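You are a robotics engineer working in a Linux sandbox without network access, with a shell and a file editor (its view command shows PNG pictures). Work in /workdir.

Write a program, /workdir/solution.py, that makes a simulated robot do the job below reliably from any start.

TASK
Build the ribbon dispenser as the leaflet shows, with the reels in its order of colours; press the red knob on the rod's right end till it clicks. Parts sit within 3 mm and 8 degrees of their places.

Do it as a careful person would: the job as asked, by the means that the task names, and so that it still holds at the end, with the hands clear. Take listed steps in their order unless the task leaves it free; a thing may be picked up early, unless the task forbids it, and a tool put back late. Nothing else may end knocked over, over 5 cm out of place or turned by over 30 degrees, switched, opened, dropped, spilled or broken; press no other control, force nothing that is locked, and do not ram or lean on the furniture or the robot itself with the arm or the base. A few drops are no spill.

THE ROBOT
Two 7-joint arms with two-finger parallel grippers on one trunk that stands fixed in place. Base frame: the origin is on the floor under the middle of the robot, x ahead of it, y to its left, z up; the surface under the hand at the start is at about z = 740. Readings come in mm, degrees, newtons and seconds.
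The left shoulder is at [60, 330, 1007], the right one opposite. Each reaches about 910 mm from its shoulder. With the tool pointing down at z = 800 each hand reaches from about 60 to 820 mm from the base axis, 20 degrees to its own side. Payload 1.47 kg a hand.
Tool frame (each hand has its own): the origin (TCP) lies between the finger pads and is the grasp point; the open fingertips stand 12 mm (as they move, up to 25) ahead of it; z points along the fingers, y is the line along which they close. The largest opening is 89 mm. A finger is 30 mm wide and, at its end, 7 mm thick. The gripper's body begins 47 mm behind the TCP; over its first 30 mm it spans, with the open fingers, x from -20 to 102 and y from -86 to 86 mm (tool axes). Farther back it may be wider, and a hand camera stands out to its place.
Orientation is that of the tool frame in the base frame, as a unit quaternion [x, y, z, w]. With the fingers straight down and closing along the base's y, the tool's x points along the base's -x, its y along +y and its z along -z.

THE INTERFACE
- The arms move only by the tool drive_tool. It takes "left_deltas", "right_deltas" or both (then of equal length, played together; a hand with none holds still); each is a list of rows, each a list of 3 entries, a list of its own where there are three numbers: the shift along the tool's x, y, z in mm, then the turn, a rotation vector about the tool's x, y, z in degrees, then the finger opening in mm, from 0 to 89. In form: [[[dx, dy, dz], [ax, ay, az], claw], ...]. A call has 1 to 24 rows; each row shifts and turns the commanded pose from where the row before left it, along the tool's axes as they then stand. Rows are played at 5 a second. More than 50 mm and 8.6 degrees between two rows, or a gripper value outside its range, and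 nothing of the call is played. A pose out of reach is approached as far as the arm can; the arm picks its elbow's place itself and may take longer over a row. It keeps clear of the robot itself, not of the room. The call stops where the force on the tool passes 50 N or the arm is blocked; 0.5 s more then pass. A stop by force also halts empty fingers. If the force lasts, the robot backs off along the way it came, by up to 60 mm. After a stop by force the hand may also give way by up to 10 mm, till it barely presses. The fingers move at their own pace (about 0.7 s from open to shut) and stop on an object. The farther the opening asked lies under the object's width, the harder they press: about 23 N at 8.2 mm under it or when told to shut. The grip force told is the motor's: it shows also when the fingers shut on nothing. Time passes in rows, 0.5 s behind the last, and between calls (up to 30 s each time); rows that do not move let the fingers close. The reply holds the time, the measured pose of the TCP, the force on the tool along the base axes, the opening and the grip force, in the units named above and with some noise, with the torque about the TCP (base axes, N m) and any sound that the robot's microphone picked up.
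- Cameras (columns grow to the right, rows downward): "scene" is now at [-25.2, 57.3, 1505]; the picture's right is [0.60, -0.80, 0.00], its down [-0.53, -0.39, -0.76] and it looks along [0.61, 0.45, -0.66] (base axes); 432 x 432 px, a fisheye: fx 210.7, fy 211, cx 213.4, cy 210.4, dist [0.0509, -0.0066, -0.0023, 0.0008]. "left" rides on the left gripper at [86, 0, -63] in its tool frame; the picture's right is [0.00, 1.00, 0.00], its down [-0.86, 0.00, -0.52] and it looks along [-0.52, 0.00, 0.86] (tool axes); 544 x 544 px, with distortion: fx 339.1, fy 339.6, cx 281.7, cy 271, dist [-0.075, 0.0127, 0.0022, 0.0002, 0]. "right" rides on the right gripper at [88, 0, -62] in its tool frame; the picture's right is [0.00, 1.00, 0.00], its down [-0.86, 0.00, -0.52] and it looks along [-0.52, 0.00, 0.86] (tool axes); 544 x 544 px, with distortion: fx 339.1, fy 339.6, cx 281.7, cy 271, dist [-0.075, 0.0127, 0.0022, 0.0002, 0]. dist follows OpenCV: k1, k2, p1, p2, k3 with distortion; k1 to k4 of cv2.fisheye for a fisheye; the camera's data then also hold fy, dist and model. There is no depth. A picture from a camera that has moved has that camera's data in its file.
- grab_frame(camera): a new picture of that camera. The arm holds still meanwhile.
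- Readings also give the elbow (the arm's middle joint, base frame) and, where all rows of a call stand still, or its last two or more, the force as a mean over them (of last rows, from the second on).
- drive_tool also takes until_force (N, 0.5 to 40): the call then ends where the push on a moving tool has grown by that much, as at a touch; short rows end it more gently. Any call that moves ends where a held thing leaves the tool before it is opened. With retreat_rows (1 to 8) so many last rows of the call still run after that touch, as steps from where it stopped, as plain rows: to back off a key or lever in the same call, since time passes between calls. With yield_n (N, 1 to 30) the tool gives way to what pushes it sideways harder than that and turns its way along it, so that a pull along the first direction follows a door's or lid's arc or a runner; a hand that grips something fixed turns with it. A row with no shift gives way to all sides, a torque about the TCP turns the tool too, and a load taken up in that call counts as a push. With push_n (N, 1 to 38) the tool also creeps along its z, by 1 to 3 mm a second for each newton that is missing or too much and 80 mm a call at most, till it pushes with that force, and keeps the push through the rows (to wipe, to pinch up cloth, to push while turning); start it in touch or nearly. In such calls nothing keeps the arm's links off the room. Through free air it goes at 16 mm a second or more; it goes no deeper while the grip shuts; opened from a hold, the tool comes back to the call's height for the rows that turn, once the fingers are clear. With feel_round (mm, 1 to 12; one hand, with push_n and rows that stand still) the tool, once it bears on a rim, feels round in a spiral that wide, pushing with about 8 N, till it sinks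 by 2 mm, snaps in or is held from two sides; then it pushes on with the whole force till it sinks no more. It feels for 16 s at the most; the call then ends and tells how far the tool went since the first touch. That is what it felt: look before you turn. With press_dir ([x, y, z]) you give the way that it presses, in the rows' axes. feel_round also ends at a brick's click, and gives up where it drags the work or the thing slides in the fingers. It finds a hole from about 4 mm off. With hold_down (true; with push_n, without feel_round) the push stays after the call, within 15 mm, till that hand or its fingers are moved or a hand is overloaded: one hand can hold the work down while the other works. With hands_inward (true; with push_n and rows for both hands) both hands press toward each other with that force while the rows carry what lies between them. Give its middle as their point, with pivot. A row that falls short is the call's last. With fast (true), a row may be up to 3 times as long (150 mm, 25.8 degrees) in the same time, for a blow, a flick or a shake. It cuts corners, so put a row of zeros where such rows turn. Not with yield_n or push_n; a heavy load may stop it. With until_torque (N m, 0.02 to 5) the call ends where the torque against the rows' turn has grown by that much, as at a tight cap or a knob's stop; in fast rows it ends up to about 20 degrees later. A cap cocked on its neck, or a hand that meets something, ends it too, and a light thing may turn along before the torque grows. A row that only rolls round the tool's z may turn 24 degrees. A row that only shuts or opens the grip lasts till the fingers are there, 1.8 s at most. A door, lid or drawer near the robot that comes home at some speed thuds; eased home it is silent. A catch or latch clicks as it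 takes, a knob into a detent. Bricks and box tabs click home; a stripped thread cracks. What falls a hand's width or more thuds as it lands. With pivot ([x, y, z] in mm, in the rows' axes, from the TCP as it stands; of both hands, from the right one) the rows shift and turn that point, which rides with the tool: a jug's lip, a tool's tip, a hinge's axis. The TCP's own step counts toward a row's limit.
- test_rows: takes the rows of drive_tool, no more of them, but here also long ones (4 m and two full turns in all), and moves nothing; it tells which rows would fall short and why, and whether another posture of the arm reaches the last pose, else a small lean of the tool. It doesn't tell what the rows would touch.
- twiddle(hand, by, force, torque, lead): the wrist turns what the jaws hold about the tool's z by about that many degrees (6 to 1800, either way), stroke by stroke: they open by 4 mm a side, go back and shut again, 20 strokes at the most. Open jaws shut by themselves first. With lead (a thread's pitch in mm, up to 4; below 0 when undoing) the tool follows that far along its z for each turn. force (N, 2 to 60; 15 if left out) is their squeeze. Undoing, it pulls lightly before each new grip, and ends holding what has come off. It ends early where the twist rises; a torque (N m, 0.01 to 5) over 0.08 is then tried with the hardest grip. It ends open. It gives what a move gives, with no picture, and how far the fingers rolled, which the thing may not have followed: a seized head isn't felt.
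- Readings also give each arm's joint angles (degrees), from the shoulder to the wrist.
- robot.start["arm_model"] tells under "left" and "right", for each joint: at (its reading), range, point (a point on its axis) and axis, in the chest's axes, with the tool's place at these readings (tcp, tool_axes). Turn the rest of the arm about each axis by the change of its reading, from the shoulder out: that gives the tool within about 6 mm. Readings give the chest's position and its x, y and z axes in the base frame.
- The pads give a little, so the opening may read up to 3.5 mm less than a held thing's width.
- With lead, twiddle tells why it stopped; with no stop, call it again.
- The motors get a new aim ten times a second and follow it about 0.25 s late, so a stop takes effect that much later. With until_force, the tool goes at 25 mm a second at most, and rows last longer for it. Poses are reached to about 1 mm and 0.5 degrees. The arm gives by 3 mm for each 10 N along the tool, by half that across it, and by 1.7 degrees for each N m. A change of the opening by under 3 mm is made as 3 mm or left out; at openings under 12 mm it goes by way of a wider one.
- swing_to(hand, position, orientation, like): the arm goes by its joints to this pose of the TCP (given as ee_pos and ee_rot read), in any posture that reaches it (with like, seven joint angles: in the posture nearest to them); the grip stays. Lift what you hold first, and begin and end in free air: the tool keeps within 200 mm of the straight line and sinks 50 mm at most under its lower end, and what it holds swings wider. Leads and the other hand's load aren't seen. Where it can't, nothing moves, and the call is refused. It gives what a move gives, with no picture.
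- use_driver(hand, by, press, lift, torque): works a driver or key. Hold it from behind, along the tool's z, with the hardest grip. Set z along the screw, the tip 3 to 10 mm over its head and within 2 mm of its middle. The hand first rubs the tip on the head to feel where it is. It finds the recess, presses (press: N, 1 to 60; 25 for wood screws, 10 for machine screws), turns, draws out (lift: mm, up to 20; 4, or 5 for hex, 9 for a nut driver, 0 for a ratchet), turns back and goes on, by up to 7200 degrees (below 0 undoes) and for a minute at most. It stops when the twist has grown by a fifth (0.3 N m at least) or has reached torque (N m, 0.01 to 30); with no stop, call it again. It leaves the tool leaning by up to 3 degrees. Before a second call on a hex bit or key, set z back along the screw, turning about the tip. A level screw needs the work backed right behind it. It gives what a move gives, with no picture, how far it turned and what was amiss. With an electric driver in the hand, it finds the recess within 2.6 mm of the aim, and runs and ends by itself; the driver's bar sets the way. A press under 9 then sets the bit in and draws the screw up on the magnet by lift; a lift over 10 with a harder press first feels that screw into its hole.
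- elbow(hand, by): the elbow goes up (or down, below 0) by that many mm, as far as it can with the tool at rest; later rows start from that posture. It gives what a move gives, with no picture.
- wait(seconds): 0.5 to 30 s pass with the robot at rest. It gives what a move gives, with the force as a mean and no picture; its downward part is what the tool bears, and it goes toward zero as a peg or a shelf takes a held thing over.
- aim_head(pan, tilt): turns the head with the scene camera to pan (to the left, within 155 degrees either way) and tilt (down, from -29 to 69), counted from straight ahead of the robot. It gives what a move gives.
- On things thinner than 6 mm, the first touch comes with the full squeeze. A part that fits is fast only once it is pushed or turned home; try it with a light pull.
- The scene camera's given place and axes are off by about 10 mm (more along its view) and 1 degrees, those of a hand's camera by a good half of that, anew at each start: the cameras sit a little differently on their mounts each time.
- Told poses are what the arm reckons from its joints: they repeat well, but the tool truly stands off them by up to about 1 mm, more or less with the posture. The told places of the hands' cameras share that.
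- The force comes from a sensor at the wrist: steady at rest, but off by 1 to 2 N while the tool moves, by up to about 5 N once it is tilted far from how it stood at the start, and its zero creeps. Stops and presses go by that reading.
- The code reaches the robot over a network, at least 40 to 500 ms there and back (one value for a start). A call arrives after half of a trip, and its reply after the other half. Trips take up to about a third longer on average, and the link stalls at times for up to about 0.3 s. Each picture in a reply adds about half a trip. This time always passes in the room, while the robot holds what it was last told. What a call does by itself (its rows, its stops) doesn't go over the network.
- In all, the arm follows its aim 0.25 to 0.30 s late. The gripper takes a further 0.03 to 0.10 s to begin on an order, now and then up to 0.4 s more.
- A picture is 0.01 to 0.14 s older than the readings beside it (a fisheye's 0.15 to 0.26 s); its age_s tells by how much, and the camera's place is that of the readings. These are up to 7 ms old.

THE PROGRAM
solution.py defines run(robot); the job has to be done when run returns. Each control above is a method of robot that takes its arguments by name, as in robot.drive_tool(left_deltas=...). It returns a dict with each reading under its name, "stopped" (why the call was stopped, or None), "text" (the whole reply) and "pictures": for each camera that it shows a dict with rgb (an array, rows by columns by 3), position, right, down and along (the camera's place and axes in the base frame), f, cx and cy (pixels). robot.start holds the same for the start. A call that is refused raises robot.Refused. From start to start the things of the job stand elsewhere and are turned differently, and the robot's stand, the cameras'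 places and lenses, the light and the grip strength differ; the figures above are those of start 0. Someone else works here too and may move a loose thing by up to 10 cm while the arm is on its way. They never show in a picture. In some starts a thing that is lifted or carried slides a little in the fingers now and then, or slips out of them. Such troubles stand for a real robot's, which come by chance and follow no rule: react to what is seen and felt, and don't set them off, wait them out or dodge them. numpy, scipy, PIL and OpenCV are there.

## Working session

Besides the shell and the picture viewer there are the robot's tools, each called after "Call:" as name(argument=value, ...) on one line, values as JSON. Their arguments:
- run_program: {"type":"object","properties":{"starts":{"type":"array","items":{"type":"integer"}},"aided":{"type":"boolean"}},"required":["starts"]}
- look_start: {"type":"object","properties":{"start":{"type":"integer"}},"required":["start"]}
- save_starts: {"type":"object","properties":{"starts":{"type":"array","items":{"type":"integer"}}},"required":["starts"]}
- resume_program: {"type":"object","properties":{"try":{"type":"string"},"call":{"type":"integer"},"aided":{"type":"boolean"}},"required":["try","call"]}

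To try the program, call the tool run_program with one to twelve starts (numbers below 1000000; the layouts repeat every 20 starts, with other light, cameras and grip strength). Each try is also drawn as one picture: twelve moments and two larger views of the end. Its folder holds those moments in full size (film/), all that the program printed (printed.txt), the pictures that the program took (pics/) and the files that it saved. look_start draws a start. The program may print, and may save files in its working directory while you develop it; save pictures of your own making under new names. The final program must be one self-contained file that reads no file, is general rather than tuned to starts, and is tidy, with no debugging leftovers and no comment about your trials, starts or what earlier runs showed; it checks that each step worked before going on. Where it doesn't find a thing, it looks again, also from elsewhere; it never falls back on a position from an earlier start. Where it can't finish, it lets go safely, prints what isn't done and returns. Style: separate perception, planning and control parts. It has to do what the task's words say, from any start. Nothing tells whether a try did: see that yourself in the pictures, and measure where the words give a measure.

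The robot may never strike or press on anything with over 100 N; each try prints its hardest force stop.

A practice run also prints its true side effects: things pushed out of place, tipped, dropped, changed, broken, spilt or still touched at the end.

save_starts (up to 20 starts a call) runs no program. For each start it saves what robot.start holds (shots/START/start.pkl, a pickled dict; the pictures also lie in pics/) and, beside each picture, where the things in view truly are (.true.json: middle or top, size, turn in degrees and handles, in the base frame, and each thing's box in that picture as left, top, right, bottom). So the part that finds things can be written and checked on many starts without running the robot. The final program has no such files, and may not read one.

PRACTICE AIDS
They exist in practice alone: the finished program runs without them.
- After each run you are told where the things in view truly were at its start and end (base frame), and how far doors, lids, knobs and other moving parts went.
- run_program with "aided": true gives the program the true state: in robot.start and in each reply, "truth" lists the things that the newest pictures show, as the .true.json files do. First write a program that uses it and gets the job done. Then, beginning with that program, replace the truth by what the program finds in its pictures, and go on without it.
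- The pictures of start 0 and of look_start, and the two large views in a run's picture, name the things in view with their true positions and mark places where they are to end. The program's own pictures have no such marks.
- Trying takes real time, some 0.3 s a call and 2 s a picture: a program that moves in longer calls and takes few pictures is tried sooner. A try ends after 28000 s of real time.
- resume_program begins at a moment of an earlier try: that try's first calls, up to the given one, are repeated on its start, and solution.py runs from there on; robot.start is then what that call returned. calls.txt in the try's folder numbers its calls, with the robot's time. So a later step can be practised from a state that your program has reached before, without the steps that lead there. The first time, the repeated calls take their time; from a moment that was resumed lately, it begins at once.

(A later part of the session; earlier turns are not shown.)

```bash
cd /workdir; cat src/d_*.py
```

```text
# ---------------------------------------------------------------------------
# Perception, second half: finding the things and keeping track of them
# ---------------------------------------------------------------------------

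CELL = 2.0                      # the mesh of maps of the table
LEAFLET_SLOPE = 60.0
ON_TABLE = (20, 20, 0, 0, 0, 10)
IN_SEAT = {"reel": (2, 0.7, 0.4, 0, 1.5, 2), "divider": (0.5, 0.5, 0.3, 0.5, 1.5, 1),
           "cheek": (0.5, 0.5, 0.3, 0.5, 1.5, 1), "rod": (5, 0.7, 0.5, 0, 0.4, 0.5),
           "knob": (2, 1, 0.5, 0, 2, 4), "bar": (5, 0.7, 0.5, 0, 0.4, 0.5)}
LOOSE = (2, 2, 2, 3, 3, 3)
HALF_TURN = turn(z=180)
COLOURS = ("red", "orange", "yellow", "green", "teal", "blue", "purple")
HUE_BORDERS = (10, 37, 80, 160, 202, 270, 330)
LEAST_AGREEMENT = {"board": 0.4, "cheek": 0.33, "divider": 0.33, "reel": 0.25, "rod": 0.18, "knob": 0.2, "bar": 0.25}


def is_brown(colour):
    hue, saturation, brightness = np.moveaxis(colour, -1, 0)
    return ((hue < 27) | (hue > 350)) & (saturation > 0.25) & (saturation < 0.75) & (brightness < 0.46)


def is_pale(colour):
    return (colour[..., 1] < 0.25) & (colour[..., 2] > 0.3)


def is_vivid(colour):
    return (colour[..., 1] > 0.66) & (colour[..., 2] > 0.18)


def colour_index(hue):
    return np.searchsorted(HUE_BORDERS, hue) % len(COLOURS)


def has_colour(colour, name):
    """Wood is near to orange and yellow in hue, so these have to be the more saturated."""
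    least = 0.68 if name in ("orange", "yellow") else 0.45
    return (colour_index(colour[..., 0]) == COLOURS.index(name)) & (colour[..., 1] > least) & (colour[..., 2] > 0.12)


def suits(colour, part):
    """Whether the part could have this colour. The rod's wood is a little redder than the table's."""
    if part.colour:
        return has_colour(colour, part.colour)
    if part.kind == "rod":
        return (np.abs(colour[..., 0] - 26) < 4) & (np.abs(colour[..., 1] - 0.57) < 0.12) & (colour[..., 2] > 0.35)
    return (colour[..., 1] < 0.3) & (colour[..., 2] > 0.2)


FEATURES = {
    "edges": edge_field,
    "brown": lambda image: is_brown(hsv(image))[..., None],
    "white": lambda image: is_pale(hsv(image))[..., None] - 0.5,
    "parts": lambda image: (is_vivid(hsv(image)) | is_pale(hsv(image)))[..., None],
}


def patch(x0, x1, y0, y1, weight):
    """Rows of x, y and value, which fill a rectangle and sum to the weight."""
    points = Box([x0, y0, 0], [x1, y1, 0]).lattice(1.0)
    points[:, 2] = weight / len(points)
    return points


def surround(x, y, weight, width=14.0):
    return np.vstack([patch(-x, x, y, y + width, weight * 0.35), patch(-x, x, -y - width, -y, weight * 0.35),
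                      patch(x, x + width, -y, y, weight * 0.15), patch(-x - width, -x, -y, y, weight * 0.15)])


def stencil(kind, seats):
    """How a board or holder with parts at these places looks from above: layers of height, feature and rows."""
    shape = SHAPES[kind]
    x, y, _ = shape.hull.high
    if kind == "board":
        top = shape.points[:, 2] == BOARD_TOP
        layers = [(BOARD_TOP, "edges", np.hstack([shape.points[top, :2], shape.tangents[top, :2] * 2 / top.sum()]))]
    else:
        layers = [(8.0, "brown", np.vstack([patch(-x, x, -y, y, 1), surround(x + 4, y + 4, -1)]))]
    spots = [(carry(pose, SHAPES[part].middle * [1, 0, 1]), SHAPES[part].hull.high)
             for part, pose in seats if part not in ("rod", "bar")]
    if spots:
        rows = [patch(at[0] - size[0], at[0] + size[0], at[1] - size[1] * 0.7, at[1] + size[1] * 0.7, 1 / len(spots))
                for at, size in spots]
        layers.append((spots[0][0][2] + 5, "parts", np.vstack(rows + [surround(x + 10, y + 20, -1)])))
    return layers


LEAFLET_STENCIL = [(0.0, "white", np.vstack([patch(-208, 208, 1, 11, 1), patch(-208, 208, -13, -1, -1),
                                             patch(-232, -214, 1, 11, -0.1), patch(214, 232, 1, 11, -0.1)]))]


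def scan(views, table, layers, yaws, count, apart_by=30.0):
    """The best places on the table for a stencil, as pairs of score and pose."""
    x, y = np.meshgrid(np.arange(130, 930, CELL), np.arange(-560, 900, CELL))
    reach = int(max(np.linalg.norm(rows[:, :2], axis=1).max() for _, _, rows in layers) / CELL) + 2
    maps = []
    for height, feature, _ in layers:
        grid = np.dstack([x, y, np.full(x.shape, table + height)])
        flats = [view.flatten(grid) for view in views]
        mean = sum(FEATURES[feature](image) * seen[..., None] for image, seen in flats)
        mean = mean / np.maximum(sum(seen * 1.0 for _, seen in flats), 1)[..., None]
        maps.append(np.pad(mean.astype(np.float32), ((reach, reach), (reach, reach), (0, 0))))
    best, best_yaw = np.full(x.shape, -np.inf), np.zeros(x.shape)
    for yaw in yaws:
        spin, score = turn(z=yaw)[:2, :2].T, 0.0
        for (_, feature, rows), seen in zip(layers, maps):
            values = rows[:, 2:]
            if feature == "edges":
                values = -doubled(unit(values @ spin)) * np.linalg.norm(values, axis=1, keepdims=True)
            cells = np.round(rows[:, :2] @ spin / CELL).astype(int) + reach
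            template = np.zeros((2 * reach + 1, 2 * reach + 1, values.shape[1]), np.float32)
            np.add.at(template, (cells[:, 1], cells[:, 0]), values)
            score = score + cv2.matchTemplate(seen, template, cv2.TM_CCORR)
        best_yaw[score > best] = yaw
        best = np.maximum(best, score)
    found = []
    for _ in range(count):
        cell = np.unravel_index(best.argmax(), best.shape)
        found.append((best[cell], shift(x[cell], y[cell]) @ turn(z=best_yaw[cell])))
        best[np.hypot(x - x[cell], y - y[cell]) < apart_by] = -np.inf
    return found


class Clue(Trace):
    """What a view shows of a lost part: its colour, and edges, as far as the other things don't account for them."""

    def __init__(self, view, part, others):
        self.view, self.shape = copy.copy(view), part.shape
        points, tangents = part.shape.edges(300 * UP)
        few = np.linspace(0, len(points) - 1, 70).astype(int)
        self.points, self.tangents = points[few], tangents[few]
        self.edges, self.colour = view.field.copy(), suits(hsv(view.balanced), part).astype(np.float32)
        for trace in traces_of([view], others, others):
            for pixel in np.round(trace.project()[1]).astype(int).tolist():
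                cv2.circle(self.edges, pixel, 3, (0, 0), -1)
            if trace.thing.colour == part.colour and trace.thing.kind in IN_SEAT:
                cv2.fillConvexPoly(self.colour, cv2.convexHull(trace.project()[1].astype(np.int32)), 0)

    def score(self, poses, scale):
        """How well the part would suit the picture at each of the poses, give or take so many mm."""
        if self.shape.flanks:
            poses = rolled(poses, self.view.eye - poses[:, :3, 3])
        self.view.field = cv2.GaussianBlur(self.edges, (0, 0), scale / 2) * (1 + scale / 5)
        colour = cv2.GaussianBlur(self.colour, (0, 0), scale / 2)
        return (pick(colour, self.view.project(carry_all(poses, self.shape.core[:40]))).mean(axis=1)
                + 2 * self.support(poses).mean(axis=1))


def strew(shape, points, chance):
    """Poses in which the shape covers the points: most of them level, on a face or upright, the rest anyhow."""
    count = len(points)
    sixes = np.zeros((count, 6))
    sixes[:, 4] = chance.choice([0, 90, -90] if shape.hull.high[0] < 50 else [0], count)
    poses = twists(chance.uniform(-180, 180, (count, 1)) * [0, 0, 0, 0, 0, 1]) @ twists(sixes)
    poses[::3, :3, :3] = Rotation.from_quat(chance.normal(size=(len(poses[::3]), 4))).as_matrix()
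    poses[:, :3, 3] = points - np.einsum("nij,nj->ni", poses[:, :3, :3], chance.choice(shape.core, count))
    return poses


def hunt(clues, points, floor):
    """The poses that suit the clues best. Guesses through the points are bettered by trial, in ever finer steps."""
    shape, chance = clues[0].shape, np.random.default_rng(0)
    middle, size = shift(*shape.middle), np.linalg.norm(shape.hull.high - shape.middle)

    def judge(poses, scale):
        poses[:, 2, 3] += np.maximum(floor - carry_all(poses, clues[0].points)[..., 2].min(axis=1), 0)
        return sum(clue.score(poses, scale) for clue in clues)

    poses = strew(shape, chance.choice(points, 12000), chance)
    scores = judge(poses, 8)
    for scale, count in ((8, 200), (6, 150), (5, 100), (4, 80), (3, 60), (3, 50), (2, 40), (2, 30), (1.5, 30), (1, 30)):
        poses = poses[np.argsort(-scores)[:count]]
        steps = chance.normal(size=(count, 40, 6)) * scale * np.repeat([0.6, 45 / size], 3)
        steps *= chance.choice([0, 0.5, 1, 4], steps.shape, p=[0.35, 0.3, 0.27, 0.08])
        steps[:, 0], steps[:, 1:4] = 0, 180 * np.eye(6)[3:]
        trials = poses[:, None] @ middle @ twists(steps.reshape(-1, 6)).reshape(count, -1, 4, 4) @ inverse(middle)
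        scores = judge(trials.reshape(-1, 4, 4), scale).reshape(count, -1)
        poses, scores = trials[np.arange(count), scores.argmax(axis=1)], scores.max(axis=1)
    return poses[np.argsort(-scores)]


class Scene:
    """What the robot knows of its cameras, the table and the things on it."""

    def __init__(self):
        self.mounts = {hand: Link(CAMERA_MOUNT, (8, 8, 10, 0.6, 0.6, 0.6)) for hand in HANDS}
        self.lenses = {hand: Lens() for hand in HANDS}
        self.fingers = [Thing("fingers", hand, np.eye(4), (0.05, 0.05, 0.2, 0, 0, 0)) for hand in HANDS]
        self.table = Thing("table", None, shift(z=740.0), (0, 0, 8, 0, 0, 0))
        self.things, self.leaflets = [], []
        self.first_views = []

    @property
    def height(self):
        return self.table.pose()[2, 3]

    def all_of(self, *kinds):
        return [thing for thing in self.things if thing.kind in kinds]

    def the(self, kind):
        return next(iter(self.all_of(kind)), None)

    def load(self, carrier):
        return [thing for thing in self.things if thing.parent is carrier]

    def settle(self, views, things, reaches=((5, 3), (2, 2)), also=()):
        """Fits the things to the views and tells for each how well it agrees with them."""
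        slack = [link for view in views for chain in view.tools.values() for link in chain[1:]]
        for stage in reaches:
            traces = traces_of(views, things, self.things)
            fit(traces, [thing.link for thing in things] + slack + list(also), stage)
        return {thing: agreement([trace for trace in traces if trace.thing is thing]) for thing in things}

    def best_views(self, views, thing, count):
        """The views that show most of a thing, near ones first."""
        def worth(view):
            points = carry(thing.pose(view.tools), thing.shape.core)
            return view.shows(points).mean() ** 3 / np.linalg.norm(points[0] - view.eye)

        return sorted(views, key=worth, reverse=True)[:count]

    def core_colours(self, views, thing):
        others = [other for other in self.things if other is not thing]
        found = [np.zeros((0, 3))]
        for view in views:
            points = carry(thing.pose(view.tools), thing.shape.core)
            seen = view.shows(points, others)
            if seen.any():
                found.append(view.colours(points[seen]))
        return np.vstack(found)

    def take_stock(self, views):
        """Finds all things afresh. Returns the kind of one that is missing, or None."""
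        self.things = []
        self.sight_cameras(views)
        for kind in ("board", *SEATS):
            if not self.find(views, kind):
                return kind
        self.calibrate(views)
        self.learn_colours(views)
        self.find_leaflets(views)
        if len(self.all_of("cheek")) != 2:
            return "pair of cheeks"
        return None if len({reel.colour for reel in self.all_of("reel")} - {None}) == 5 else "colour of each reel"

    # The cameras

    def sight_cameras(self, views):
        """Finds roughly how each camera sits on its hand, from the open fingers."""
        for fingers in self.fingers:
            own, mount = [view for view in views if view.hand == fingers.parent], self.mounts[fingers.parent]
            sweep(traces_of(own[:2], [fingers], []), mount, (21, 21, 28, 0, 0, 0), (1.5, 1.5, 2.5, 1, 1, 1))
            fit(traces_of(own, [fingers], []), [mount], (5, 4, 3, 2))

    def calibrate(self, views):
        """Fits cameras, table and things to all views at once."""
        self.first_views = views
        cameras = [*self.mounts.values(), *self.lenses.values(), self.table.link]
        self.settle(views, self.things + self.fingers, ((8, 6, 5, 4), (4, 4, 3, 3)), cameras)
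        self.tell_ends(views)
        sharp = [thing for thing in self.things if thing.kind not in SEATS]
        holders = [holder.link for holder in self.all_of(*SEATS)]
        return self.settle(views, sharp + self.fingers, ((3, 3, 2, 2, 2),), cameras + holders)

    # The board and the holders

    def find(self, views, kind):
        """Finds the board or a holder, with what it carries. Tells whether it is there."""
        carrier = self.the(kind)
        new = carrier is None
        if new:
            carrier = Thing(kind, self.table, np.eye(4), ON_TABLE)
            self.things += [carrier] + [Thing(kinds[0], carrier, pose, IN_SEAT[kinds[0]])
                                        for kinds, pose in SEATS.get(kind, [])]
        load, before = self.load(carrier), carrier.link
        layers = stencil(kind, [(part.kind, part.link.mean) for part in load])
        yaws = np.arange(0, 180 if new and kind != "board" else 360, 4.0)
        tries = []
        for score, pose in scan(views, self.height, layers, yaws, 3):
            if score < 0.3 or tries and score < 0.7 * tries[0][2]:
                break
            for flip in (np.eye(4), shift(y=2 * SLOT_Y) @ HALF_TURN) if kind == "board" else (np.eye(4),):
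                carrier.put(self.table, pose @ flip, ON_TABLE)
                tries.append((self.home_in(self.best_views(views, carrier, 3), carrier), carrier.link, score))
        share, carrier.link, _ = max(tries, key=lambda entry: entry[0] + entry[2], default=(0, before, 0))
        if share < 0.25:
            carrier.link = before
            if new:
                self.things = [thing for thing in self.things if thing not in [carrier] + load]
            return False
        if new:
            self.tell_parts(self.best_views(views, carrier, 4), carrier)
        return True

    def home_in(self, views, carrier, span=9.0):
        """Brings a roughly known carrier and its load on to the edges. Tells the agreement."""
        shares = []
        group = [carrier] + self.load(carrier)
        sweep(traces_of(views, group, self.things), carrier.link, (span, span, 0, 0, 0, 4), (1.5, 1.5, 1, 1, 1, 1))
        for view in views:
            start = carrier.link.pose
            traces = traces_of([view], group, self.things)
            fit(traces, [carrier.link], (6, 4, 3, 2))
            shares.append((agreement(traces), carrier.link.pose))
            carrier.link.pose = start
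        share, carrier.link.pose = max(shares, key=lambda entry: entry[0])
        return share

    def tell_parts(self, views, holder):
        """Finds out by their colours which kind of part each seat holds, and where the cheeks' arms are."""
        def share(part, test):
            return test(self.core_colours(views, part)).sum()

        for part in self.load(holder):
            if part.kind == "divider" and share(part, is_vivid) > share(part, is_pale):
                part.kind, part.shape = "cheek", SHAPES["cheek"]
                self.choose_way(part, lambda: share(part, is_vivid))
            elif part.kind == "bar":
                self.choose_way(holder, lambda: share(part, is_pale))

    @staticmethod
    def choose_way(thing, merit):
        """Turns a thing round if that has more merit."""
        links = [Link(pose, thing.link.spread) for pose in (thing.link.pose, thing.link.pose @ HALF_TURN)]
        merits = []
        for thing.link in links:
            merits.append(merit())
        thing.link = links[int(np.argmax(merits))]

    def tell_ends(self, views):
        """Finds out at which end the rod has its head, and as far as can be seen the knob its bore."""
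        rod, knob = self.the("rod"), self.the("knob")

        def merit(part):
            sweep(traces_of(views, [part], self.things), part.link, (12, 0, 0, 0, 0, 0), (1, 1, 1, 1, 1, 1))
            return self.settle(views, [part])[part]

        self.choose_way(rod, lambda: merit(rod))
        self.choose_way(knob, lambda: merit(knob))

    def tell_bore(self, view, knob):
        """Turns the knob round if the face that it shows to the camera is not the one that was expected."""
        pose = knob.pose(view.tools)
        eye = unit(carry(inverse(pose), view.eye))
        x = KNOB_HALF * np.sign(eye[0])
        middle = view.colours(carry(pose, np.vstack([circle(x, radius)[::6] for radius in (1.5, 3, 4.5)])))[:, 2]
        rim = view.colours(carry(pose, circle(x, 6.7)[::6]))[:, 2]
        if abs(eye[0]) > 0.3 and (np.percentile(middle, 20) / np.median(rim) < 0.8) != (x < 0):
            knob.put(knob.parent, knob.link.pose @ HALF_TURN, knob.link.spread)

    def learn_colours(self, views):
        for part in self.all_of("reel", "cheek", "knob"):
            colours = self.core_colours(views, part)
            hues = colours[is_vivid(colours), 0]
            if len(hues):
                part.colour = COLOURS[np.bincount(colour_index(hues)).argmax()]

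    # Keeping track

    def has_its_colour(self, views, part):
        """Whether a part has the right colour, if the views show enough of it to tell."""
        colours = self.core_colours(views, part)
        return len(colours) <= 20 or part.kind in ("board", "rod") or suits(colours, part).mean() > 0.25

    def confirms(self, views, part, share):
        """Whether a fitted part has both the edges and the colour that it should have."""
        return share > LEAST_AGREEMENT[part.kind] and self.has_its_colour(views, part)

    def follow(self, views, carrier):
        """Fits a carrier and its load anew, if they are still near where they were. Tells whether they are."""
        group = [carrier] + self.load(carrier)
        before = [thing.link.pose for thing in group]
        share, best = 0.45, before
        for span in (0.0, 15.0):
            for thing, pose in zip(group, before):
                thing.link.pose = pose
            carrier.put(self.table, before[0], ON_TABLE)
            if span:
                self.home_in(views, carrier, span)
            fit(traces_of(views, group, self.things), [carrier.link], (6, 4))
            self.settle(views, group, ((3, 2, 2),))
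            share, best = max((share, best), (agreement(traces_of(views, group, self.things)),
                                              [thing.link.pose for thing in group]), key=lambda entry: entry[0])
            if share > (0.7 if carrier.kind in SEATS else 0.45):
                break
        for thing, pose in zip(group, best):
            thing.link.pose = pose
        return best is not before

    def reseat(self, holder):
        """Takes the parts in a holder to sit just as it has them, where it leaves them no play."""
        for part in self.load(holder):
            part.link.pose = part.link.mean @ twist(part.link.strayed() * (part.link.spread > 1.5))

    def swung(self, views, part):
        """Finds how far a part that is pinched has swung about the line between the fingers."""
        x, z, angle = np.mgrid[-8:9:2, -8:9:2, -50:51:2].reshape(3, -1)
        pivot = shift(z=fingertip(views[0].openings[part.parent]) - 5)
        poses = pivot @ twists(np.column_stack([x, 0 * x, z, 0 * x, angle, 0 * x])) @ inverse(pivot) @ part.link.pose
        traces, tool = traces_of(views, [part], self.things), pose_of(views[0].tools[part.parent])
        support = sum(trace.support(tool @ poses).sum(axis=1) for trace in traces) - np.abs(angle) / 5
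        part.put(part.parent, poses[support.argmax()], LOOSE)

    def sees(self, views, part):
        """Fits a part closely, and if that fails a little farther off. Tells whether it is there."""
        before = part.link
        part.link = copy.copy(before)
        if self.confirms(views, part, self.settle(views, [part], ((5, 4, 3), (2, 2)))[part]):
            return True
        part.link = copy.copy(before)
        level = np.sqrt(np.maximum(1 - part.pose(views[0].tools)[2, :3] ** 2, 0))
        sweep(traces_of(views, [part], self.things), part.link, np.r_[6 * level, 0, 0, 0], (0.8, 0.8, 0.8, 1, 1, 1))
        part.link.mean = part.link.pose
        if self.confirms(views, part, self.settle(views, [part], ((3, 2), (2, 2)))[part] - 0.1):
            return True
        part.link = before
        return False

    def gauge(self, views, part):
        """Measures how a part sits between the fingers, where it may have slid. Tells whether that worked."""
        before, loose, tries = part.link, part.link.spread > 1.5, []
        down = -part.pose(views[0].tools)[2, :3]
        for span, sunk in ((3.0, 0), (9.0, 6), (9.0, 18)):
            part.put(part.parent, before.pose @ shift(*sunk * down * loose[:3]), before.spread)
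            spans, steps = loose * np.array([span] * 3 + [span * 1.7] * 3), np.array([1.0] * 3 + [1.5] * 3)
            if part.shape.hull.high[0] > 50:
                spans[3:], steps[3:] = spans[3:] / 3, steps[3:] / 3
            sweep(traces_of(views, [part], self.things), part.link, spans, steps * (1.3 if sunk else 1))
            part.link.mean = part.link.pose
            share = self.settle(views, [part], ((4, 3), (2, 2)))[part]
            if not sunk and self.confirms(views, part, share - 0.25):
                return True
            if self.confirms(views, part, share):
                tries.append((share - (0.03 if sunk else 0), part.link))
        part.link = max(tries, key=lambda entry: entry[0], default=(0, before))[1]
        return bool(tries)

    @staticmethod
    def coloured(points, masks):
        """For some hundreds of points, in how many of the views they lie on the mask."""
        pixels = [view.project(points.reshape(-1, 100, 3)) for view, _ in masks]
        hits = sum(pick(mask, at) for (_, mask), at in zip(masks, pixels))
        seen = sum(pick(np.ones_like(mask), at) for (_, mask), at in zip(masks, pixels))
        return (hits / np.maximum(seen, 2.5)).ravel()

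    def stale(self, points, part):
        """How far the first views already showed a part's colour at the points, away from the holders."""
        masks = [(view, suits(hsv(view.balanced), part).astype(np.float32)) for view in self.first_views]
        share = self.coloured(points, masks)
        for holder in self.all_of(*SEATS):
            share[holder.shape.hull.at(holder.pose()).gap(points * [1, 1, 0] + self.height * UP) < 25] = 0
        return share

    def fresh_colour(self, clues, part, spot, reach):
        """Points about a spot at which the views show a part's colour, where the first views did not."""
        points = np.random.default_rng(0).normal(size=(300000, 3)) * [reach, reach, 25]
        points = np.column_stack([spot[:2] + points[:, :2], self.height + np.abs(points[:, 2])])
        now = self.coloured(points, [(clue.view, clue.colour) for clue in clues])
        best = np.argsort(-now)[:20000]
        return points[best][np.argsort(self.stale(points[best], part) - now[best])[:500]]

    def niches(self, part):
        """Poses of a part in the free seats and places that it could have dropped into."""
        poses = [self.the("board").pose() @ place for place in (ALL_PLACES[part.kind] if part.shape.flanks else SLOTS)]
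        poses += [self.the(holder).pose() @ seat for holder in SEATS for kinds, seat in SEATS[holder]
                  if part.kind in kinds]
        taken = [thing.pose() for thing in self.all_of(*IN_SEAT)
                 if thing is not part and thing.shape.flanks == part.shape.flanks]
        return [pose @ flip for pose in poses if all(apart(pose, other)[0] > 8 for other in taken)
                for flip in (np.eye(4), HALF_TURN)]

    def guesses(self, clues, part, spot, reach):
        """Poses that a lost part may have. The knob's outline tells little of its turn, so each turn is tried."""
        poses, known = [], []
        for pose in hunt(clues, self.fresh_colour(clues, part, spot, reach), self.height):
            core = carry(pose, part.shape.core)
            if len(poses) < 6 and all(tree.query(core)[0].max() > 4 for tree in known):
                poses.append(pose)
                known.append(cKDTree(core))
        if part.kind == "knob":
            turns = [turn(z=yaw) for yaw in range(0, 360, 20)] + [turn(y=90), turn(y=-90)]
            poses += [shift(*poses[0][:3, 3]) @ way for way in turns]
        return poses + [pose for pose in self.niches(part) if np.linalg.norm(pose[:2, 3] - spot[:2]) < 1.5 * reach]

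    def seek(self, views, part, spot, reach):
        """Looks for a part that may lie anyhow, about so far from a spot. Leaves it at the likeliest pose, and tells
        whether that is sure."""
        others = [thing for thing in self.things if thing is not part]
        clues, tries = [Clue(view, part, others) for view in views], []
        for pose in self.guesses(clues, part, spot, reach):
            part.put(self.table, inverse(self.table.pose()) @ pose, LOOSE)
            near = self.best_views(views, part, 4)
            share = self.settle(near, [part], ((4, 3), (3, 2, 2)))[part]
            merit = np.mean([clue.score(part.pose()[None], 1.0) for clue in clues])
            old = self.stale(carry(part.pose(), part.shape.core[:100]), part).mean() > 0.4
            sure = self.confirms(near, part, share - (0.32 if old else 0.12))
            tries.append((share + merit - 0.3 * old, sure, part.link.pose))
        _, sure, pose = max(tries, key=lambda entry: entry[0])
        part.put(self.table, rolled(pose, UP) if part.shape.flanks else pose, LOOSE)
        if part.kind == "knob":
            self.tell_bore(max(near, key=lambda view: abs(unit(carry(inverse(part.pose()), view.eye))[0])), part)
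        return sure

    def bare(self, points):
        """Whether one of the first views showed bare wood at these points on the table."""
        wood = np.zeros(len(points), bool)
        for view in self.first_views:
            hue, saturation, brightness = view.colours(points).T
            wood |= (view.shows(points) & (np.abs(hue - 33) < 8) & (np.abs(saturation - 0.48) < 0.17)
                     & (brightness > 0.25))
        return wood

    # The leaflets

    def find_leaflets(self, views):
        """Finds the sheets that lean at the back by their lower edges."""
        found = scan(views, self.height, LEAFLET_STENCIL, np.arange(-120, -59, 1.0), 2, apart_by=400.0)
        self.leaflets = [self.table.pose() @ pose @ turn(x=LEAFLET_SLOPE) for score, pose in found if score > 0.06]

    def read_order(self):
        """The reels from left to right, as a leaflet's last panel shows them from above; None if none is read."""
        reels = self.all_of("reel")
        x, y = np.meshgrid(np.arange(65.0, 215.0), np.arange(20.0, 85.0))
        readings = []
        for leaflet, view in itertools.product(self.leaflets, self.first_views):
            image, seen = view.flatten(carry(leaflet, np.dstack([x, y, np.zeros(x.shape)])))
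            spots = []
            for reel in reels:
                cover = cv2.blur((has_colour(hsv(image), reel.colour) & seen) * 1.0, (9, 25))
                best = cover >= cover.max() - 0.05
                spots.append((np.median(x[best]), cover.max()))
            places, covers = np.array(spots).T
            gaps = np.diff(np.sort(places))
            if covers.min() > 0.5 and np.ptp(gaps) < 0.4 * gaps.mean():
                readings.append((covers.min(), np.argsort(places)))
        return [reels[i] for i in max(readings, key=lambda entry: entry[0])[1]] if readings else None
```

```bash
cd /workdir; cat src/e_*.py
```

```text
# ---------------------------------------------------------------------------
# Planning: grasps, vantages, routes, and a site for the board
# ---------------------------------------------------------------------------

OPEN = 89.0
SHOULDER = {"left": np.array([60.0, 330.0, 1007.0]), "right": np.array([60.0, -330.0, 1007.0])}
SIDE = {"left": 1.0, "right": -1.0}
OTHER = {"left": "right", "right": "left"}
UPPER_ARM, FOREARM = 298.0, 354.0
FINGERS_DOWN = turn(y=180)
FACING = -90.0                  # the board's yaw when its front is turned to the robot
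MOST_TILT = 62.0                # of a tool that takes or places something
CRAMPED = 40.0                  # a grasp that costs this much would touch something else
HOPELESS = 150.0                # a grasp that costs this much is not tried
MEETING = np.array([430.0, 0.0, 190.0])     # where a part is handed on, over the table


def pointing(yaw, lean=0.0):
    """The tool pointing down, its camera on the side opposite to the yaw; a lean lifts the camera."""
    return turn(z=yaw) @ turn(y=lean) @ FINGERS_DOWN


def looking_at(point, distance, yaw, pitch):
    """The tool's pose for its camera to look at a point, toward the yaw and pitched from straight down."""
    tool = pointing(yaw, 31.1 - pitch)
    camera = tool @ CAMERA_MOUNT
    return shift(*(np.asarray(point) - distance * camera[:3, 2] - camera[:3, 3])) @ tool


def raised(pose, height):
    return shift(z=height) @ pose


def backed(tool, distance):
    return tool @ shift(z=-distance)


def tilt(tool):
    return angle_between(tool[:3, 2], -UP)


def heading(tool):
    _, _, z, w = Rotation.from_matrix(tool[:3, :3] @ FINGERS_DOWN[:3, :3]).as_quat()
    return wrap(2 * np.degrees(np.arctan2(z, w)))


def bearing(hand, tool):
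    offset = tool[:3, 3] - SHOULDER[hand]
    return np.degrees(np.arctan2(offset[1], offset[0]))


def winding(hand, tool):
    """About how far the last joint is turned from one of its stops; the other is at 360."""
    return (SIDE[hand] * (heading(tool) - bearing(hand, tool))) % 360.0


def wrist(hand, tool):
    flange = carry(tool, [0, 0, -247])
    inward = SHOULDER[hand] - flange
    return flange + 76 * unit(inward - (inward @ tool[:3, 2]) * tool[:3, 2])


def high_elbow(hand, tool):
    """Where the elbow is when it is held as high as it can be."""
    end = wrist(hand, tool)
    span = min(np.linalg.norm(end - SHOULDER[hand]), UPPER_ARM + FOREARM - 1)
    along = unit(end - SHOULDER[hand])
    run = (span ** 2 + UPPER_ARM ** 2 - FOREARM ** 2) / (2 * span)
    return SHOULDER[hand] + run * along + np.sqrt(max(UPPER_ARM ** 2 - run ** 2, 0)) * unit(UP - along[2] * along)


def forearm(hand, tool):
    end = wrist(hand, tool)
    return Box([-52, -52, -50], [52, 52, FOREARM], frame(end, UP, high_elbow(hand, tool) - end))


def strain(hand, tool):
    """A cost for poses near the end of the arm's reach or of the last joint's travel, or with the wrist straight."""
    end = wrist(hand, tool)
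    stretch, bend = np.linalg.norm(end - SHOULDER[hand]), angle_between(end - high_elbow(hand, tool), tool[:3, 2])
    excess = (stretch - 595) / 10, (abs(winding(hand, tool) - 180) - 135) / 7, (32 - bend) / 4
    return sum(max(over, 0) ** 2 for over in excess)


def closeness(gap, wish):
    """A cost for a gap that is narrower than wished."""
    return 8 * (max(wish - gap, 0) / wish) ** 2 + (CRAMPED - 5 * gap if gap < 0.3 else 0)


def track(hand, start, wound, goals, step=40.0):
    """The poses, one for each row, that lead through the goals. The tool turns the way that its last joint allows."""
    poses = []
    for goal in goals:
        rewound = winding(hand, goal)
        if abs(wrap(rewound - wound)) < 20:
            rewound = wound + wrap(rewound - wound)
        yaw, spin = heading(start), SIDE[hand] * (rewound - wound) + bearing(hand, goal) - bearing(hand, start)
        first = shift(*-start[:3, 3]) @ start @ inverse(pointing(yaw))
        last = shift(*-goal[:3, 3]) @ goal @ inverse(pointing(yaw + spin))
        move = goal[:3, 3] - start[:3, 3]
        count = int(np.ceil(max(np.linalg.norm(move) / step, (abs(spin) + apart(first, last)[1]) / 8, 1)))
        for share in np.arange(1, count + 1) / count:
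            lean = blend(first, last, share)
            poses.append(shift(*(start[:3, 3] + share * move)) @ lean @ pointing(yaw + spin * share))
        poses.append(poses[-1])
        start, wound = goal, rewound
    return poses


def hand_skin(opening, *others):
    """Points on a hand, and on its fingers also at other openings."""
    return np.vstack([box.skin(5.0 if i < 4 else 14.0) for i, box in enumerate(hand_boxes(opening))]
                     + [box.skin(5.0) for other in others for box in hand_boxes(other)[:4]])


class Grip:
    """How a kind of thing is held: the opening before, its width, the opening after, the tool's poses on it with
    their costs, the turns of the thing that make no difference, how it may slide in the fingers, and its weight."""

    def __init__(self, opening, width, release, holds, ways, play=LOOSE, weight=0.2):
        self.opening, self.width, self.release = opening, width, release
        self.holds = sorted(holds, key=lambda option: option[0])
        self.ways, self.play, self.weight = np.array(ways), play, weight


def holds(point, pasts, width, yaws, leans=(0,), side=np.eye(4), extra=0.0):
    """Poses of the tool whose fingertips go past a point by some distance, each with a cost; the deeper the better.
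    The tool comes from above, or from where side turns that."""
    return [(extra + abs(lean) / 40 + (max(pasts) - past) / 2,
             backed(shift(*point) @ side @ pointing(yaw, lean), fingertip(width) - past))
            for past in pasts for yaw in yaws for lean in leans]


AS_IS = [np.eye(4)]
EITHER_FACE = [np.eye(4), HALF_TURN]
ROLLED = [turn(x=angle) for angle in np.arange(0, 360, 7.5)]
ROLLED_EITHER_END = ROLLED + [HALF_TURN @ way for way in ROLLED]
PLATE_PLAY = (0.15, 3, 3, 5, 0.4, 0.4)
PLATE_LEANS = (0, 12, 24, 36, -12, -24, -36)
ROD_HEAD = (ROD_NECK - 1.5 - FINGER_HALF, 0, 0)
KNOB_HOLDS = [(price, shift(1.5 + FINGER_HALF - KNOB_HALF + back) @ hold) for yaw, extra in ((180, 0), (0, 8))
              for back, past, dearer in ((0, 9, 0), (0, 6, 3), (7, 6, 12))
              for price, hold in holds((0, 0, 0), (past,), 22, (yaw,), extra=extra + dearer)]
# A knob that stands on its bore is taken aslant, with a corner of each finger pointing at the table.
KNOB_HOLDS += [(12, hold @ shift(FINGER_HALF)) for _, hold in holds((1 - KNOB_HALF, 0, 0), (0,), 22, (180,), (-35, -45))]
BAR_HOLDS = [hold for x in (0, -30, 30) for past, extra in ((4.5, 0), (1.8, 8))
             for hold in holds((x, 0, 0), (past,), 8, (0,), extra=extra + abs(x) / 8)]
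GRIPS = {
    "board": Grip(58, 44, 58, holds((0, SLOT_Y, 15), (0,), 44, (0, 180)), AS_IS, weight=3.0),
    "cheek": Grip(24, 6, 18, holds((0, 0, 42), (20, 16, 12, 4), 6, (-90, 90), PLATE_LEANS), AS_IS, PLATE_PLAY),
    "divider": Grip(24, 6, 18, holds((0, 0, 42), (20, 16, 12, 4), 6, (-90,), PLATE_LEANS), EITHER_FACE, PLATE_PLAY),
    "reel": Grip(70, 56, 66, holds((0, 0, 0), (22, 17, 12, 7), 56, (0,), (0, 10, 20, -10, -20)), ROLLED_EITHER_END,
                 (3, 0.2, 3, 0, 5, 0.7), 1.0),
    "rod": Grip(36, 22, 36, holds(ROD_HEAD, (20, 14, 9), 22, (0,)) + holds(ROD_HEAD, (14, 9), 22, (180,), extra=10),
                ROLLED, (3, 1.2, 5, 0, 3, 0.7)),
    "knob": Grip(29, 22, 36, KNOB_HOLDS, ROLLED, (3, 0.2, 3, 0, 5, 1)),
    "bar": Grip(22, 8, 13, BAR_HOLDS, ROLLED_EITHER_END, (3, 0.2, 3, 0, 3, 0.5)),
}
BAR_WAYS = np.array([turn(x=35) @ way for way in EITHER_FACE])      # the hand leans away from the reels

# Where a part that lies badly can be pinched: the point between the fingers, the ways across, the width, how far the
# fingertips go past the point, and a cost, which is high where little room is left for the other hand to take over.
THROUGH, SIDEWAYS, UPRIGHT = np.eye(3)[:, None]
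RADIAL = [way[:3, 1] for way in ROLLED[:24:2]]
PLATE_PINCHES = [((0, 0, 27), UPRIGHT, 54, (6, 2, 0.5), 6), ((0, 0, 7), THROUGH, 6, (7, 0), 0),
                 ((0, 0, 30), THROUGH, 6, (7, 0), 6)]
PINCHES = {
    "cheek": [((0, -15, 12.3), SIDEWAYS, 74, (6, 2, 0.5), 0), ((0, -42, 20), UPRIGHT, 18.7, (6, 2, 0.5), 0),
              ((0, -42, 16), THROUGH, 6, (7, 0), 2)] + PLATE_PINCHES,
    "divider": [((0, 0, z), SIDEWAYS, 44, (6, 2, 0.5), price) for z, price in ((7, 0), (12, 2))] + PLATE_PINCHES,
    "reel": [((0, 0, 0), RADIAL, 56, (7, 0), 0), ((0, 0, 0), THROUGH, 22, (-8, -16), 6)],
    "rod": [((x, 0, 0), RADIAL, 8, (3.5, 1.5), price) for x, price in ((25, 0), (70, 1), (-30, 6))],
    "knob": [((-3, 0, 0), RADIAL, 22, (0,), 10), ((0, 0, 0), RADIAL, 22, (7, 3), 16),
             ((0, 0, 0), THROUGH, 19, (7, 3), 16)],
    "bar": [((x, 0, 0), RADIAL, 8, (4.5, 1.8), 0) for x in (-64, 64)],
}


def rescues(part):
    """Grips for a part that lies badly, from above as far as its pose allows."""
    up = part.pose()[2, :3]
    for room, (point, ways, width, pasts, price) in itertools.product((14, 6), PINCHES[part.kind]):
        for across in ways:
            if abs(up @ across) < 0.75:
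                side = frame((0, 0, 0), np.cross(across, up), up - (up @ across) * across)
                options = holds(point, pasts, width, (0, 180), (0, 20, -20, 40, -40), side, price + (14 - room) / 3)
                options = [(cost + abs(x) / 4, hold @ shift(x)) for cost, hold in options for x in (0, 6, -6, 12, -12)]
                yield Grip(min(width + room, OPEN), width, min(width + 10, OPEN), options, AS_IS,
                           weight=GRIPS[part.kind].weight)


def fits(part, hold, width):
    """Whether a hand with this hold on a part meets nothing of it but what it is to grip."""
    points = carry(inverse(hold), part.shape.points)
    return min(box.gap(points).min() for box in hand_boxes(width + 1)) > -0.1


def beside(part, first, widths, handovers):
    """Those of the handovers that leave room for a hand with this first hold, the dearer the less they leave."""
    boxes = [box.at(first) for width in widths for box in hand_boxes(width)]
    for price, way, hold in handovers:
        if angle_between(first[:3, 2], (way @ hold)[:3, 2]) < 2 * MOST_TILT:
            points = carry(way @ hold, hand_skin(GRIPS[part.kind].opening))
            if all(box.gap(points).min() > 1 for box in boxes):
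                yield price + closeness(min(box.gap(points).min() for box in boxes), 10), way, hold


class Planner:
    """Chooses poses and ways that keep clear of what the scene holds. The stance tells how the hands stand."""

    def __init__(self, scene, stance):
        self.scene, self.stance = scene, stance
        self.balked = []        # poses of a tool at which taking something has failed

    def held_by(self, hand):
        return next((thing for thing in self.scene.things if thing.parent == hand), None)

    def fixtures(self, without=()):
        """Boxes about the table, the leaflets and all that is not in a hand."""
        boxes = [Box([-2000, -2000, -50], [2000, 2000, 0], self.scene.table.pose())]
        boxes += [Box([-214, -50, -90], [214, 310, 2], pose) for pose in self.scene.leaflets]
        for thing in self.scene.things:
            if thing not in without and not thing.in_hand():
                boxes += [box.at(thing.pose()) for box in thing.shape.boxes]
        return boxes

    def arm_boxes(self, hand):
        tool, held = self.stance.aim[hand], self.held_by(hand)
        boxes = [box.at(tool, 6.0) for box in hand_boxes(self.stance.width(hand))] + [forearm(hand, tool)]
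        return boxes + ([box.at(tool @ held.link.pose) for box in held.shape.boxes] if held else [])

    def body(self, opening, held=None):
        """Points on a hand and on what it holds, in the tool frame."""
        points = hand_skin(round(opening))
        return np.vstack([points, carry(held.link.pose, held.shape.skin)]) if held else points

    @staticmethod
    def gaps(hand, tool, body, boxes):
        """How far a hand at this pose, with its forearm, stays from each box; far counts as 40."""
        points = np.vstack([carry(tool, body), forearm(hand, tool).centreline()])
        radii = np.r_[np.zeros(len(body)), np.full(len(points) - len(body), 55.0)]
        gaps = np.full(len(boxes), 40.0)
        rough = points[::12]
        for i, box in enumerate(boxes):
            if box.gap(rough).min() < 130:
                gaps[i] = min((box.gap(points) - radii).min(), 40.0)
        return gaps

    def cost(self, hand, tool, body, boxes, wish=8.0):
        return strain(hand, tool) + closeness(self.gaps(hand, tool, body, boxes).min(), wish)

    def best_way(self, hand, pose, ways, hold, body, boxes, bound=np.inf):
        """The cost, and the turn of the thing at this pose, with which a hold on it suits the hand best."""
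        tools, best = pose @ ways @ hold, (bound, None)
        for i in np.argsort(tools[:, 2, 2]):
            price = tilt(tools[i]) / 15
            if tilt(tools[i]) > MOST_TILT or price >= best[0]:
                break
            price += sum(12 * np.exp(-sum(apart(tools[i], tool)) / 25) for tool in self.balked)
            for back, share in ((0, 1.0), (9, 0.3), (30, 0.2), (60, 0.3)):
                if price + share * strain(hand, backed(tools[i], back)) >= best[0]:
                    break
                price += share * self.cost(hand, backed(tools[i], back), body, boxes)
            else:
                best = min(best, (price, ways[i]), key=lambda option: option[0])
        return best

    def place_way(self, hand, part, place, hold, bound=np.inf):
        grip = GRIPS[part.kind]
        ways, without = grip.ways, [part]
        if part.kind == "bar":
            ways, without = BAR_WAYS, [part] + self.scene.all_of("reel")
        pose = self.scene.the("board").pose() @ place
        return self.best_way(hand, pose, ways, hold, hand_skin(grip.release), self.fixtures(without), bound)

    def grasp(self, hand, part, grips, sequel, bound):
        """The cost, the grip, the turn of the part and the hold on it that are best, with the cost of their sequel."""
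        best, boxes = (bound, None, None, None), self.fixtures([part])
        for grip in grips:
            body = hand_skin(grip.opening, grip.width)
            for price, hold in grip.holds:
                if price >= best[0]:
                    break
                cost, way = self.best_way(hand, part.pose(), grip.ways, hold, body, boxes, best[0] - price)
                if way is not None:
                    cost += price + sequel(grip, hold, best[0] - price - cost) + 1e-6
                    best = min(best, (cost, grip, way, hold), key=lambda option: option[0])
        return best

    def direct(self, hand, part, place, bound=HOPELESS):
        """The grasp that best suits both taking a part and putting it in its place."""
        return self.grasp(hand, part, [GRIPS[part.kind]],
                          lambda _, hold, left: self.place_way(hand, part, place, hold, left)[0], bound)

    def rescue(self, hand, part, handovers, bound=HOPELESS):
        """The best grasp for just taking a part up; if it can be, such that one of the handovers can follow."""
        def sequel(grip, hold, _):
            if not fits(part, hold, grip.width):
                return np.inf
            return 25 if handovers and not any(beside(part, hold, (grip.width, grip.release), handovers)) else 0

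        return self.grasp(hand, part, rescues(part), sequel, bound)

    def handovers(self, taker, part, place):
        """Costs, turns of a part and holds with which a hand could take it over and put it in its place."""
        grip = GRIPS[part.kind]
        priced = [(price + self.place_way(taker, part, place, hold, 20.0)[0], hold) for price, hold in grip.holds]
        return [(price, way, hold) for price, hold in priced if price < 20
                for way in grip.ways[::max(1, len(grip.ways) // 24)]]

    def meetings(self, giver, opening, part, handovers):
        """Ways to hand a part on, the best first: the giver's pose, the taker's turn of the part and its hold."""
        taker, first, options = OTHER[giver], inverse(part.link.pose), []
        for price, way, hold in beside(part, first, (self.stance.width(giver), opening), handovers):
            second = way @ hold
            across = backed(second, 150)[:3, 3] - backed(first, 150)[:3, 3]
            between = inverse(frame(part.shape.middle, across, first[:3, 2] + second[:3, 2]))
            for yaw in range(-60, 61, 20):
                pose = frame(MEETING + self.scene.height * UP, turn(z=yaw)[:3, 1] * SIDE[taker], -UP) @ between
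                cost = (price + abs(yaw) / 20 + abs(tilt(pose @ first) - 45) / 15
                        + strain(giver, pose @ first) + strain(taker, pose @ second))
                options.append((cost, pose @ first, way, hold))
        return [option[1:] for option in sorted(options, key=lambda option: option[0])]

    def drag(self, part):
        """The hand and its two poses for drawing a part into the open, with the shut fingers pressed on it."""
        pose, boxes, best = part.pose(), self.fixtures([part])[1:], (np.inf, None, None, None)
        points, middle = carry(pose, part.shape.points), carry(pose, part.shape.core.mean(axis=0))

        def room(move):
            gaps = np.min([box.gap(points + move) for box in boxes], axis=0)
            return gaps.min(), np.minimum(gaps, 40).mean()

        for yaw, length in itertools.product(range(0, 360, 20), (25, 45, 65)):
            move = length * turn(z=yaw)[:3, 0]
            squeeze = min(room(0)[0], 0) - min(room(move * share)[0] for share in (0.25, 0.5, 0.75, 1))
            price = 2 * max(squeeze, 0) + room(0)[1] - room(move)[1] + length / 60
            price += 10 * (not self.scene.bare((middle + move)[None] * [1, 1, 0] + self.scene.height * UP)[0])
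            for hand, spin in itertools.product(HANDS, range(0, 360, 45)) if price < best[0] else []:
                tool = backed(shift(*middle[:2], points[:, 2].max()) @ pointing(spin), fingertip(0))
                cost = price + sum(self.cost(hand, shift(*move * share) @ tool, hand_skin(0), boxes) for share in (0, 0.5, 1))
                best = min(best, (cost, hand, tool, shift(*move) @ tool), key=lambda option: option[0])
        return best[1:]

    def clear_spot(self, hand):
        """The tool's pose for setting down what it holds on bare table, where both hands can get at it. A round thing
        is laid on its side."""
        held, tool = self.held_by(hand), self.stance.aim[hand]
        body = self.body(self.stance.width(hand), held)

        def awkward(pose):
            fall = carry(pose @ held.link.pose, held.shape.points)[:, 2].min() - carry(pose, body)[:, 2].min()
            return abs((pose @ held.link.pose)[2, 0]) + fall / 40 + max(tilt(pose) - 45, 0) / 5 + tilt(pose) / 500

        if held.shape.flanks:
            tool = min((tool @ turn(y=angle) for angle in range(-90, 91, 5)), key=awkward)
        middle = carry(tool @ held.link.pose, held.shape.middle)
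        tool = shift(-middle[0], -middle[1], self.scene.height - carry(tool, body)[:, 2].min()) @ tool
        boxes, around = self.fixtures()[1:], Box([-50, -50, 0], [50, 50, 0]).lattice(25.0) + self.scene.height * UP

        def cost(spot):
            over = shift(*spot + (self.scene.height + 20) * UP)
            return (self.cost(hand, shift(*spot) @ tool, body, boxes, 40) + np.linalg.norm((spot - MEETING)[:2]) / 150
                    + sum(strain(either, over @ pointing(180)) for either in HANDS) / 4
                    + 30 * (1 - self.scene.bare(around + spot).mean()))

        return shift(*min(Box([340, -300, 0], [620, 300, 0]).lattice(20.0), key=cost)) @ tool

    def route(self, hand, goal, opening):
        """The poses of a clear way to the goal, and by how much it falls short of being clear."""
        start, wound, held = self.stance.aim[hand], self.stance.wound(hand), self.held_by(hand)
        body = self.body(self.stance.width(hand), held)
        if not held and abs(opening - self.stance.width(hand)) > 3:
            body = np.vstack([body, self.body(opening)])
        fixtures, arm = self.fixtures(), self.arm_boxes(OTHER[hand])
        boxes = fixtures + arm
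        room, step = (24.0, 25.0) if held else (13.0, 40.0)
        wanted = np.minimum(np.minimum(self.gaps(hand, start, body, boxes), room) - 1, np.r_[
            self.gaps(hand, goal, body, fixtures) - 1, np.full(len(arm), 5.0)])
        if (self.gaps(hand, goal, body, boxes) < wanted).any():
            return [], np.inf
        best = ([], np.inf)
        for vias in self.detours(hand, start, goal):
            poses, short = track(hand, start, wound, vias + [goal], step), 0.0
            for gaps in self.gaps_along(hand, [start] + poses, body, boxes):
                short = max(short, (wanted - gaps).max())
                if short >= best[1]:
                    break
            best = min(best, (poses, short), key=lambda option: option[1])
            if short <= 0:
                break
        return best

    def gaps_along(self, hand, poses, body, boxes):
        """The gaps at the poses, and between them where something is near."""
        before = self.gaps(hand, poses[0], body, boxes)
        for a, b in zip(poses, poses[1:]):
            after = self.gaps(hand, b, body, boxes)
            yield after
            if before.min() + after.min() < 60 and sum(apart(a, b)) > 8:
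                yield from (self.gaps(hand, blend(a, b, share), body, boxes) for share in (0.5, 0.25, 0.75))
            before = after

    @staticmethod
    def detours(hand, start, goal):
        """Lists of poses to pass, the shortest ways first."""
        yield []
        top = max(start[2, 3], goal[2, 3])
        for rise, back, out in sorted(itertools.product((0, 18, 40, 75, 130), (0, 40, 90), (0, 90)), key=sum):
            over = [raised(pose, top + rise - pose[2, 3]) for pose in (start, goal)]
            aside = [shift(-back, SIDE[hand] * out) @ pose for pose in over] if back or out else []
            yield over[:1] + aside + over[1:]

    @staticmethod
    def standoff(part, hold, opening):
        """How far back from a hold on a part the fingertips are clear of it."""
        return max(fingertip(opening) - carry(inverse(hold), part.shape.skin)[:, 2].min(), 0.0) + 6

    def rest(self, hand, others):
        """A pose high at the hand's own side, out of the way of these poses of the other, and wound much as it is."""
        side = max(420, *(SIDE[hand] * pose[1, 3] + 330 for pose in others))
        tool = shift(370, SIDE[hand] * side, self.scene.height + 240)
        wound = np.clip(self.stance.wound(hand), 60, 300)
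        return tool @ pointing(bearing(hand, tool) + SIDE[hand] * wound)

    def vantages(self, hand, sample, points, wishes):
        """Poses for a hand to see the points, the best first, of wishes that give cost, distance, yaw and pitch."""
        boxes = self.fixtures() + self.arm_boxes(OTHER[hand])
        wishes, priced, given = sorted(wishes, reverse=True), [], []
        while wishes or priced:
            if wishes and not (priced and priced[-1][0] <= wishes[-1][0]):
                price, *where = wishes.pop()
                tool = looking_at(points.mean(axis=0), *where)
                view = sample.moved({hand: tool, OTHER[hand]: self.stance.aim[OTHER[hand]]},
                                    {hand: OPEN, OTHER[hand]: self.stance.width(OTHER[hand])})
                price += self.cost(hand, tool, hand_skin(OPEN), boxes, wish=25.0)
                price += 12 * (1 - view.shows(points, self.scene.things).mean())
                priced = sorted(priced + [(price, tool)], key=lambda option: -option[0])
                continue
            tool = priced.pop()[1]
            if all(sum(apart(tool, other)) > 45 for other in given):
                given.append(tool)
                yield tool

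    def site(self):
        """The pose on the table at which the board is best built on; its present one if that will do."""
        board = self.scene.the("board")
        here = board.pose()
        boxes = self.fixtures([board] + self.scene.load(board))[1:]
        leaflets = boxes[:len(self.scene.leaflets)]
        footprint = Box([-92, -45, 0], [92, 45, 0]).lattice(15.0)
        axle = shift(0, SLOT_Y, AXLE_Z + 14)

        def cost(pose):
            gap = min(box.gap(carry(pose, board.shape.skin)).min() for box in boxes)
            total = (max(18 - gap, 0) / 4) ** 2 + (100 if gap < 4 else 0) + (wrap(yaw_of(pose) - FACING) / 18) ** 2
            total += strain("right", pose @ SLOTS[0] @ shift(z=110) @ pointing(-90, 12))
            total += strain("left", pose @ BAYS[-1] @ shift(z=70) @ pointing(0, -5))
            for hand, x, yaw in (("left", -275, 0), ("left", -98, 0), ("right", 125, 180)):
                total += self.cost(hand, pose @ axle @ shift(x) @ pointing(yaw), hand_skin(36), leaflets, 20.0)
            return total

        if cost(here) < 3:
            return here
        sites = [shift(x, y) @ shift(*here[:3, 3]) @ turn(z=FACING + yaw)
                 for x in range(-60, 61, 15) for y in range(-60, 61, 20) for yaw in range(-24, 25, 8)]
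        sites = [pose for pose in sites if min(box.gap(carry(pose, footprint)).min() for box in boxes) > 4]
        ranked = sorted(((cost(pose) + apart(pose, here)[0] / 60 + 1.5, pose) for pose in sites), key=lambda o: o[0])
        for price, pose in ranked:
            if price > cost(here):
                break
            spots = carry(pose, footprint)
            if (self.scene.bare(spots) | (board.shape.hull.at(here).gap(spots) < 12)).mean() > 0.93:
                return pose
        return here
```

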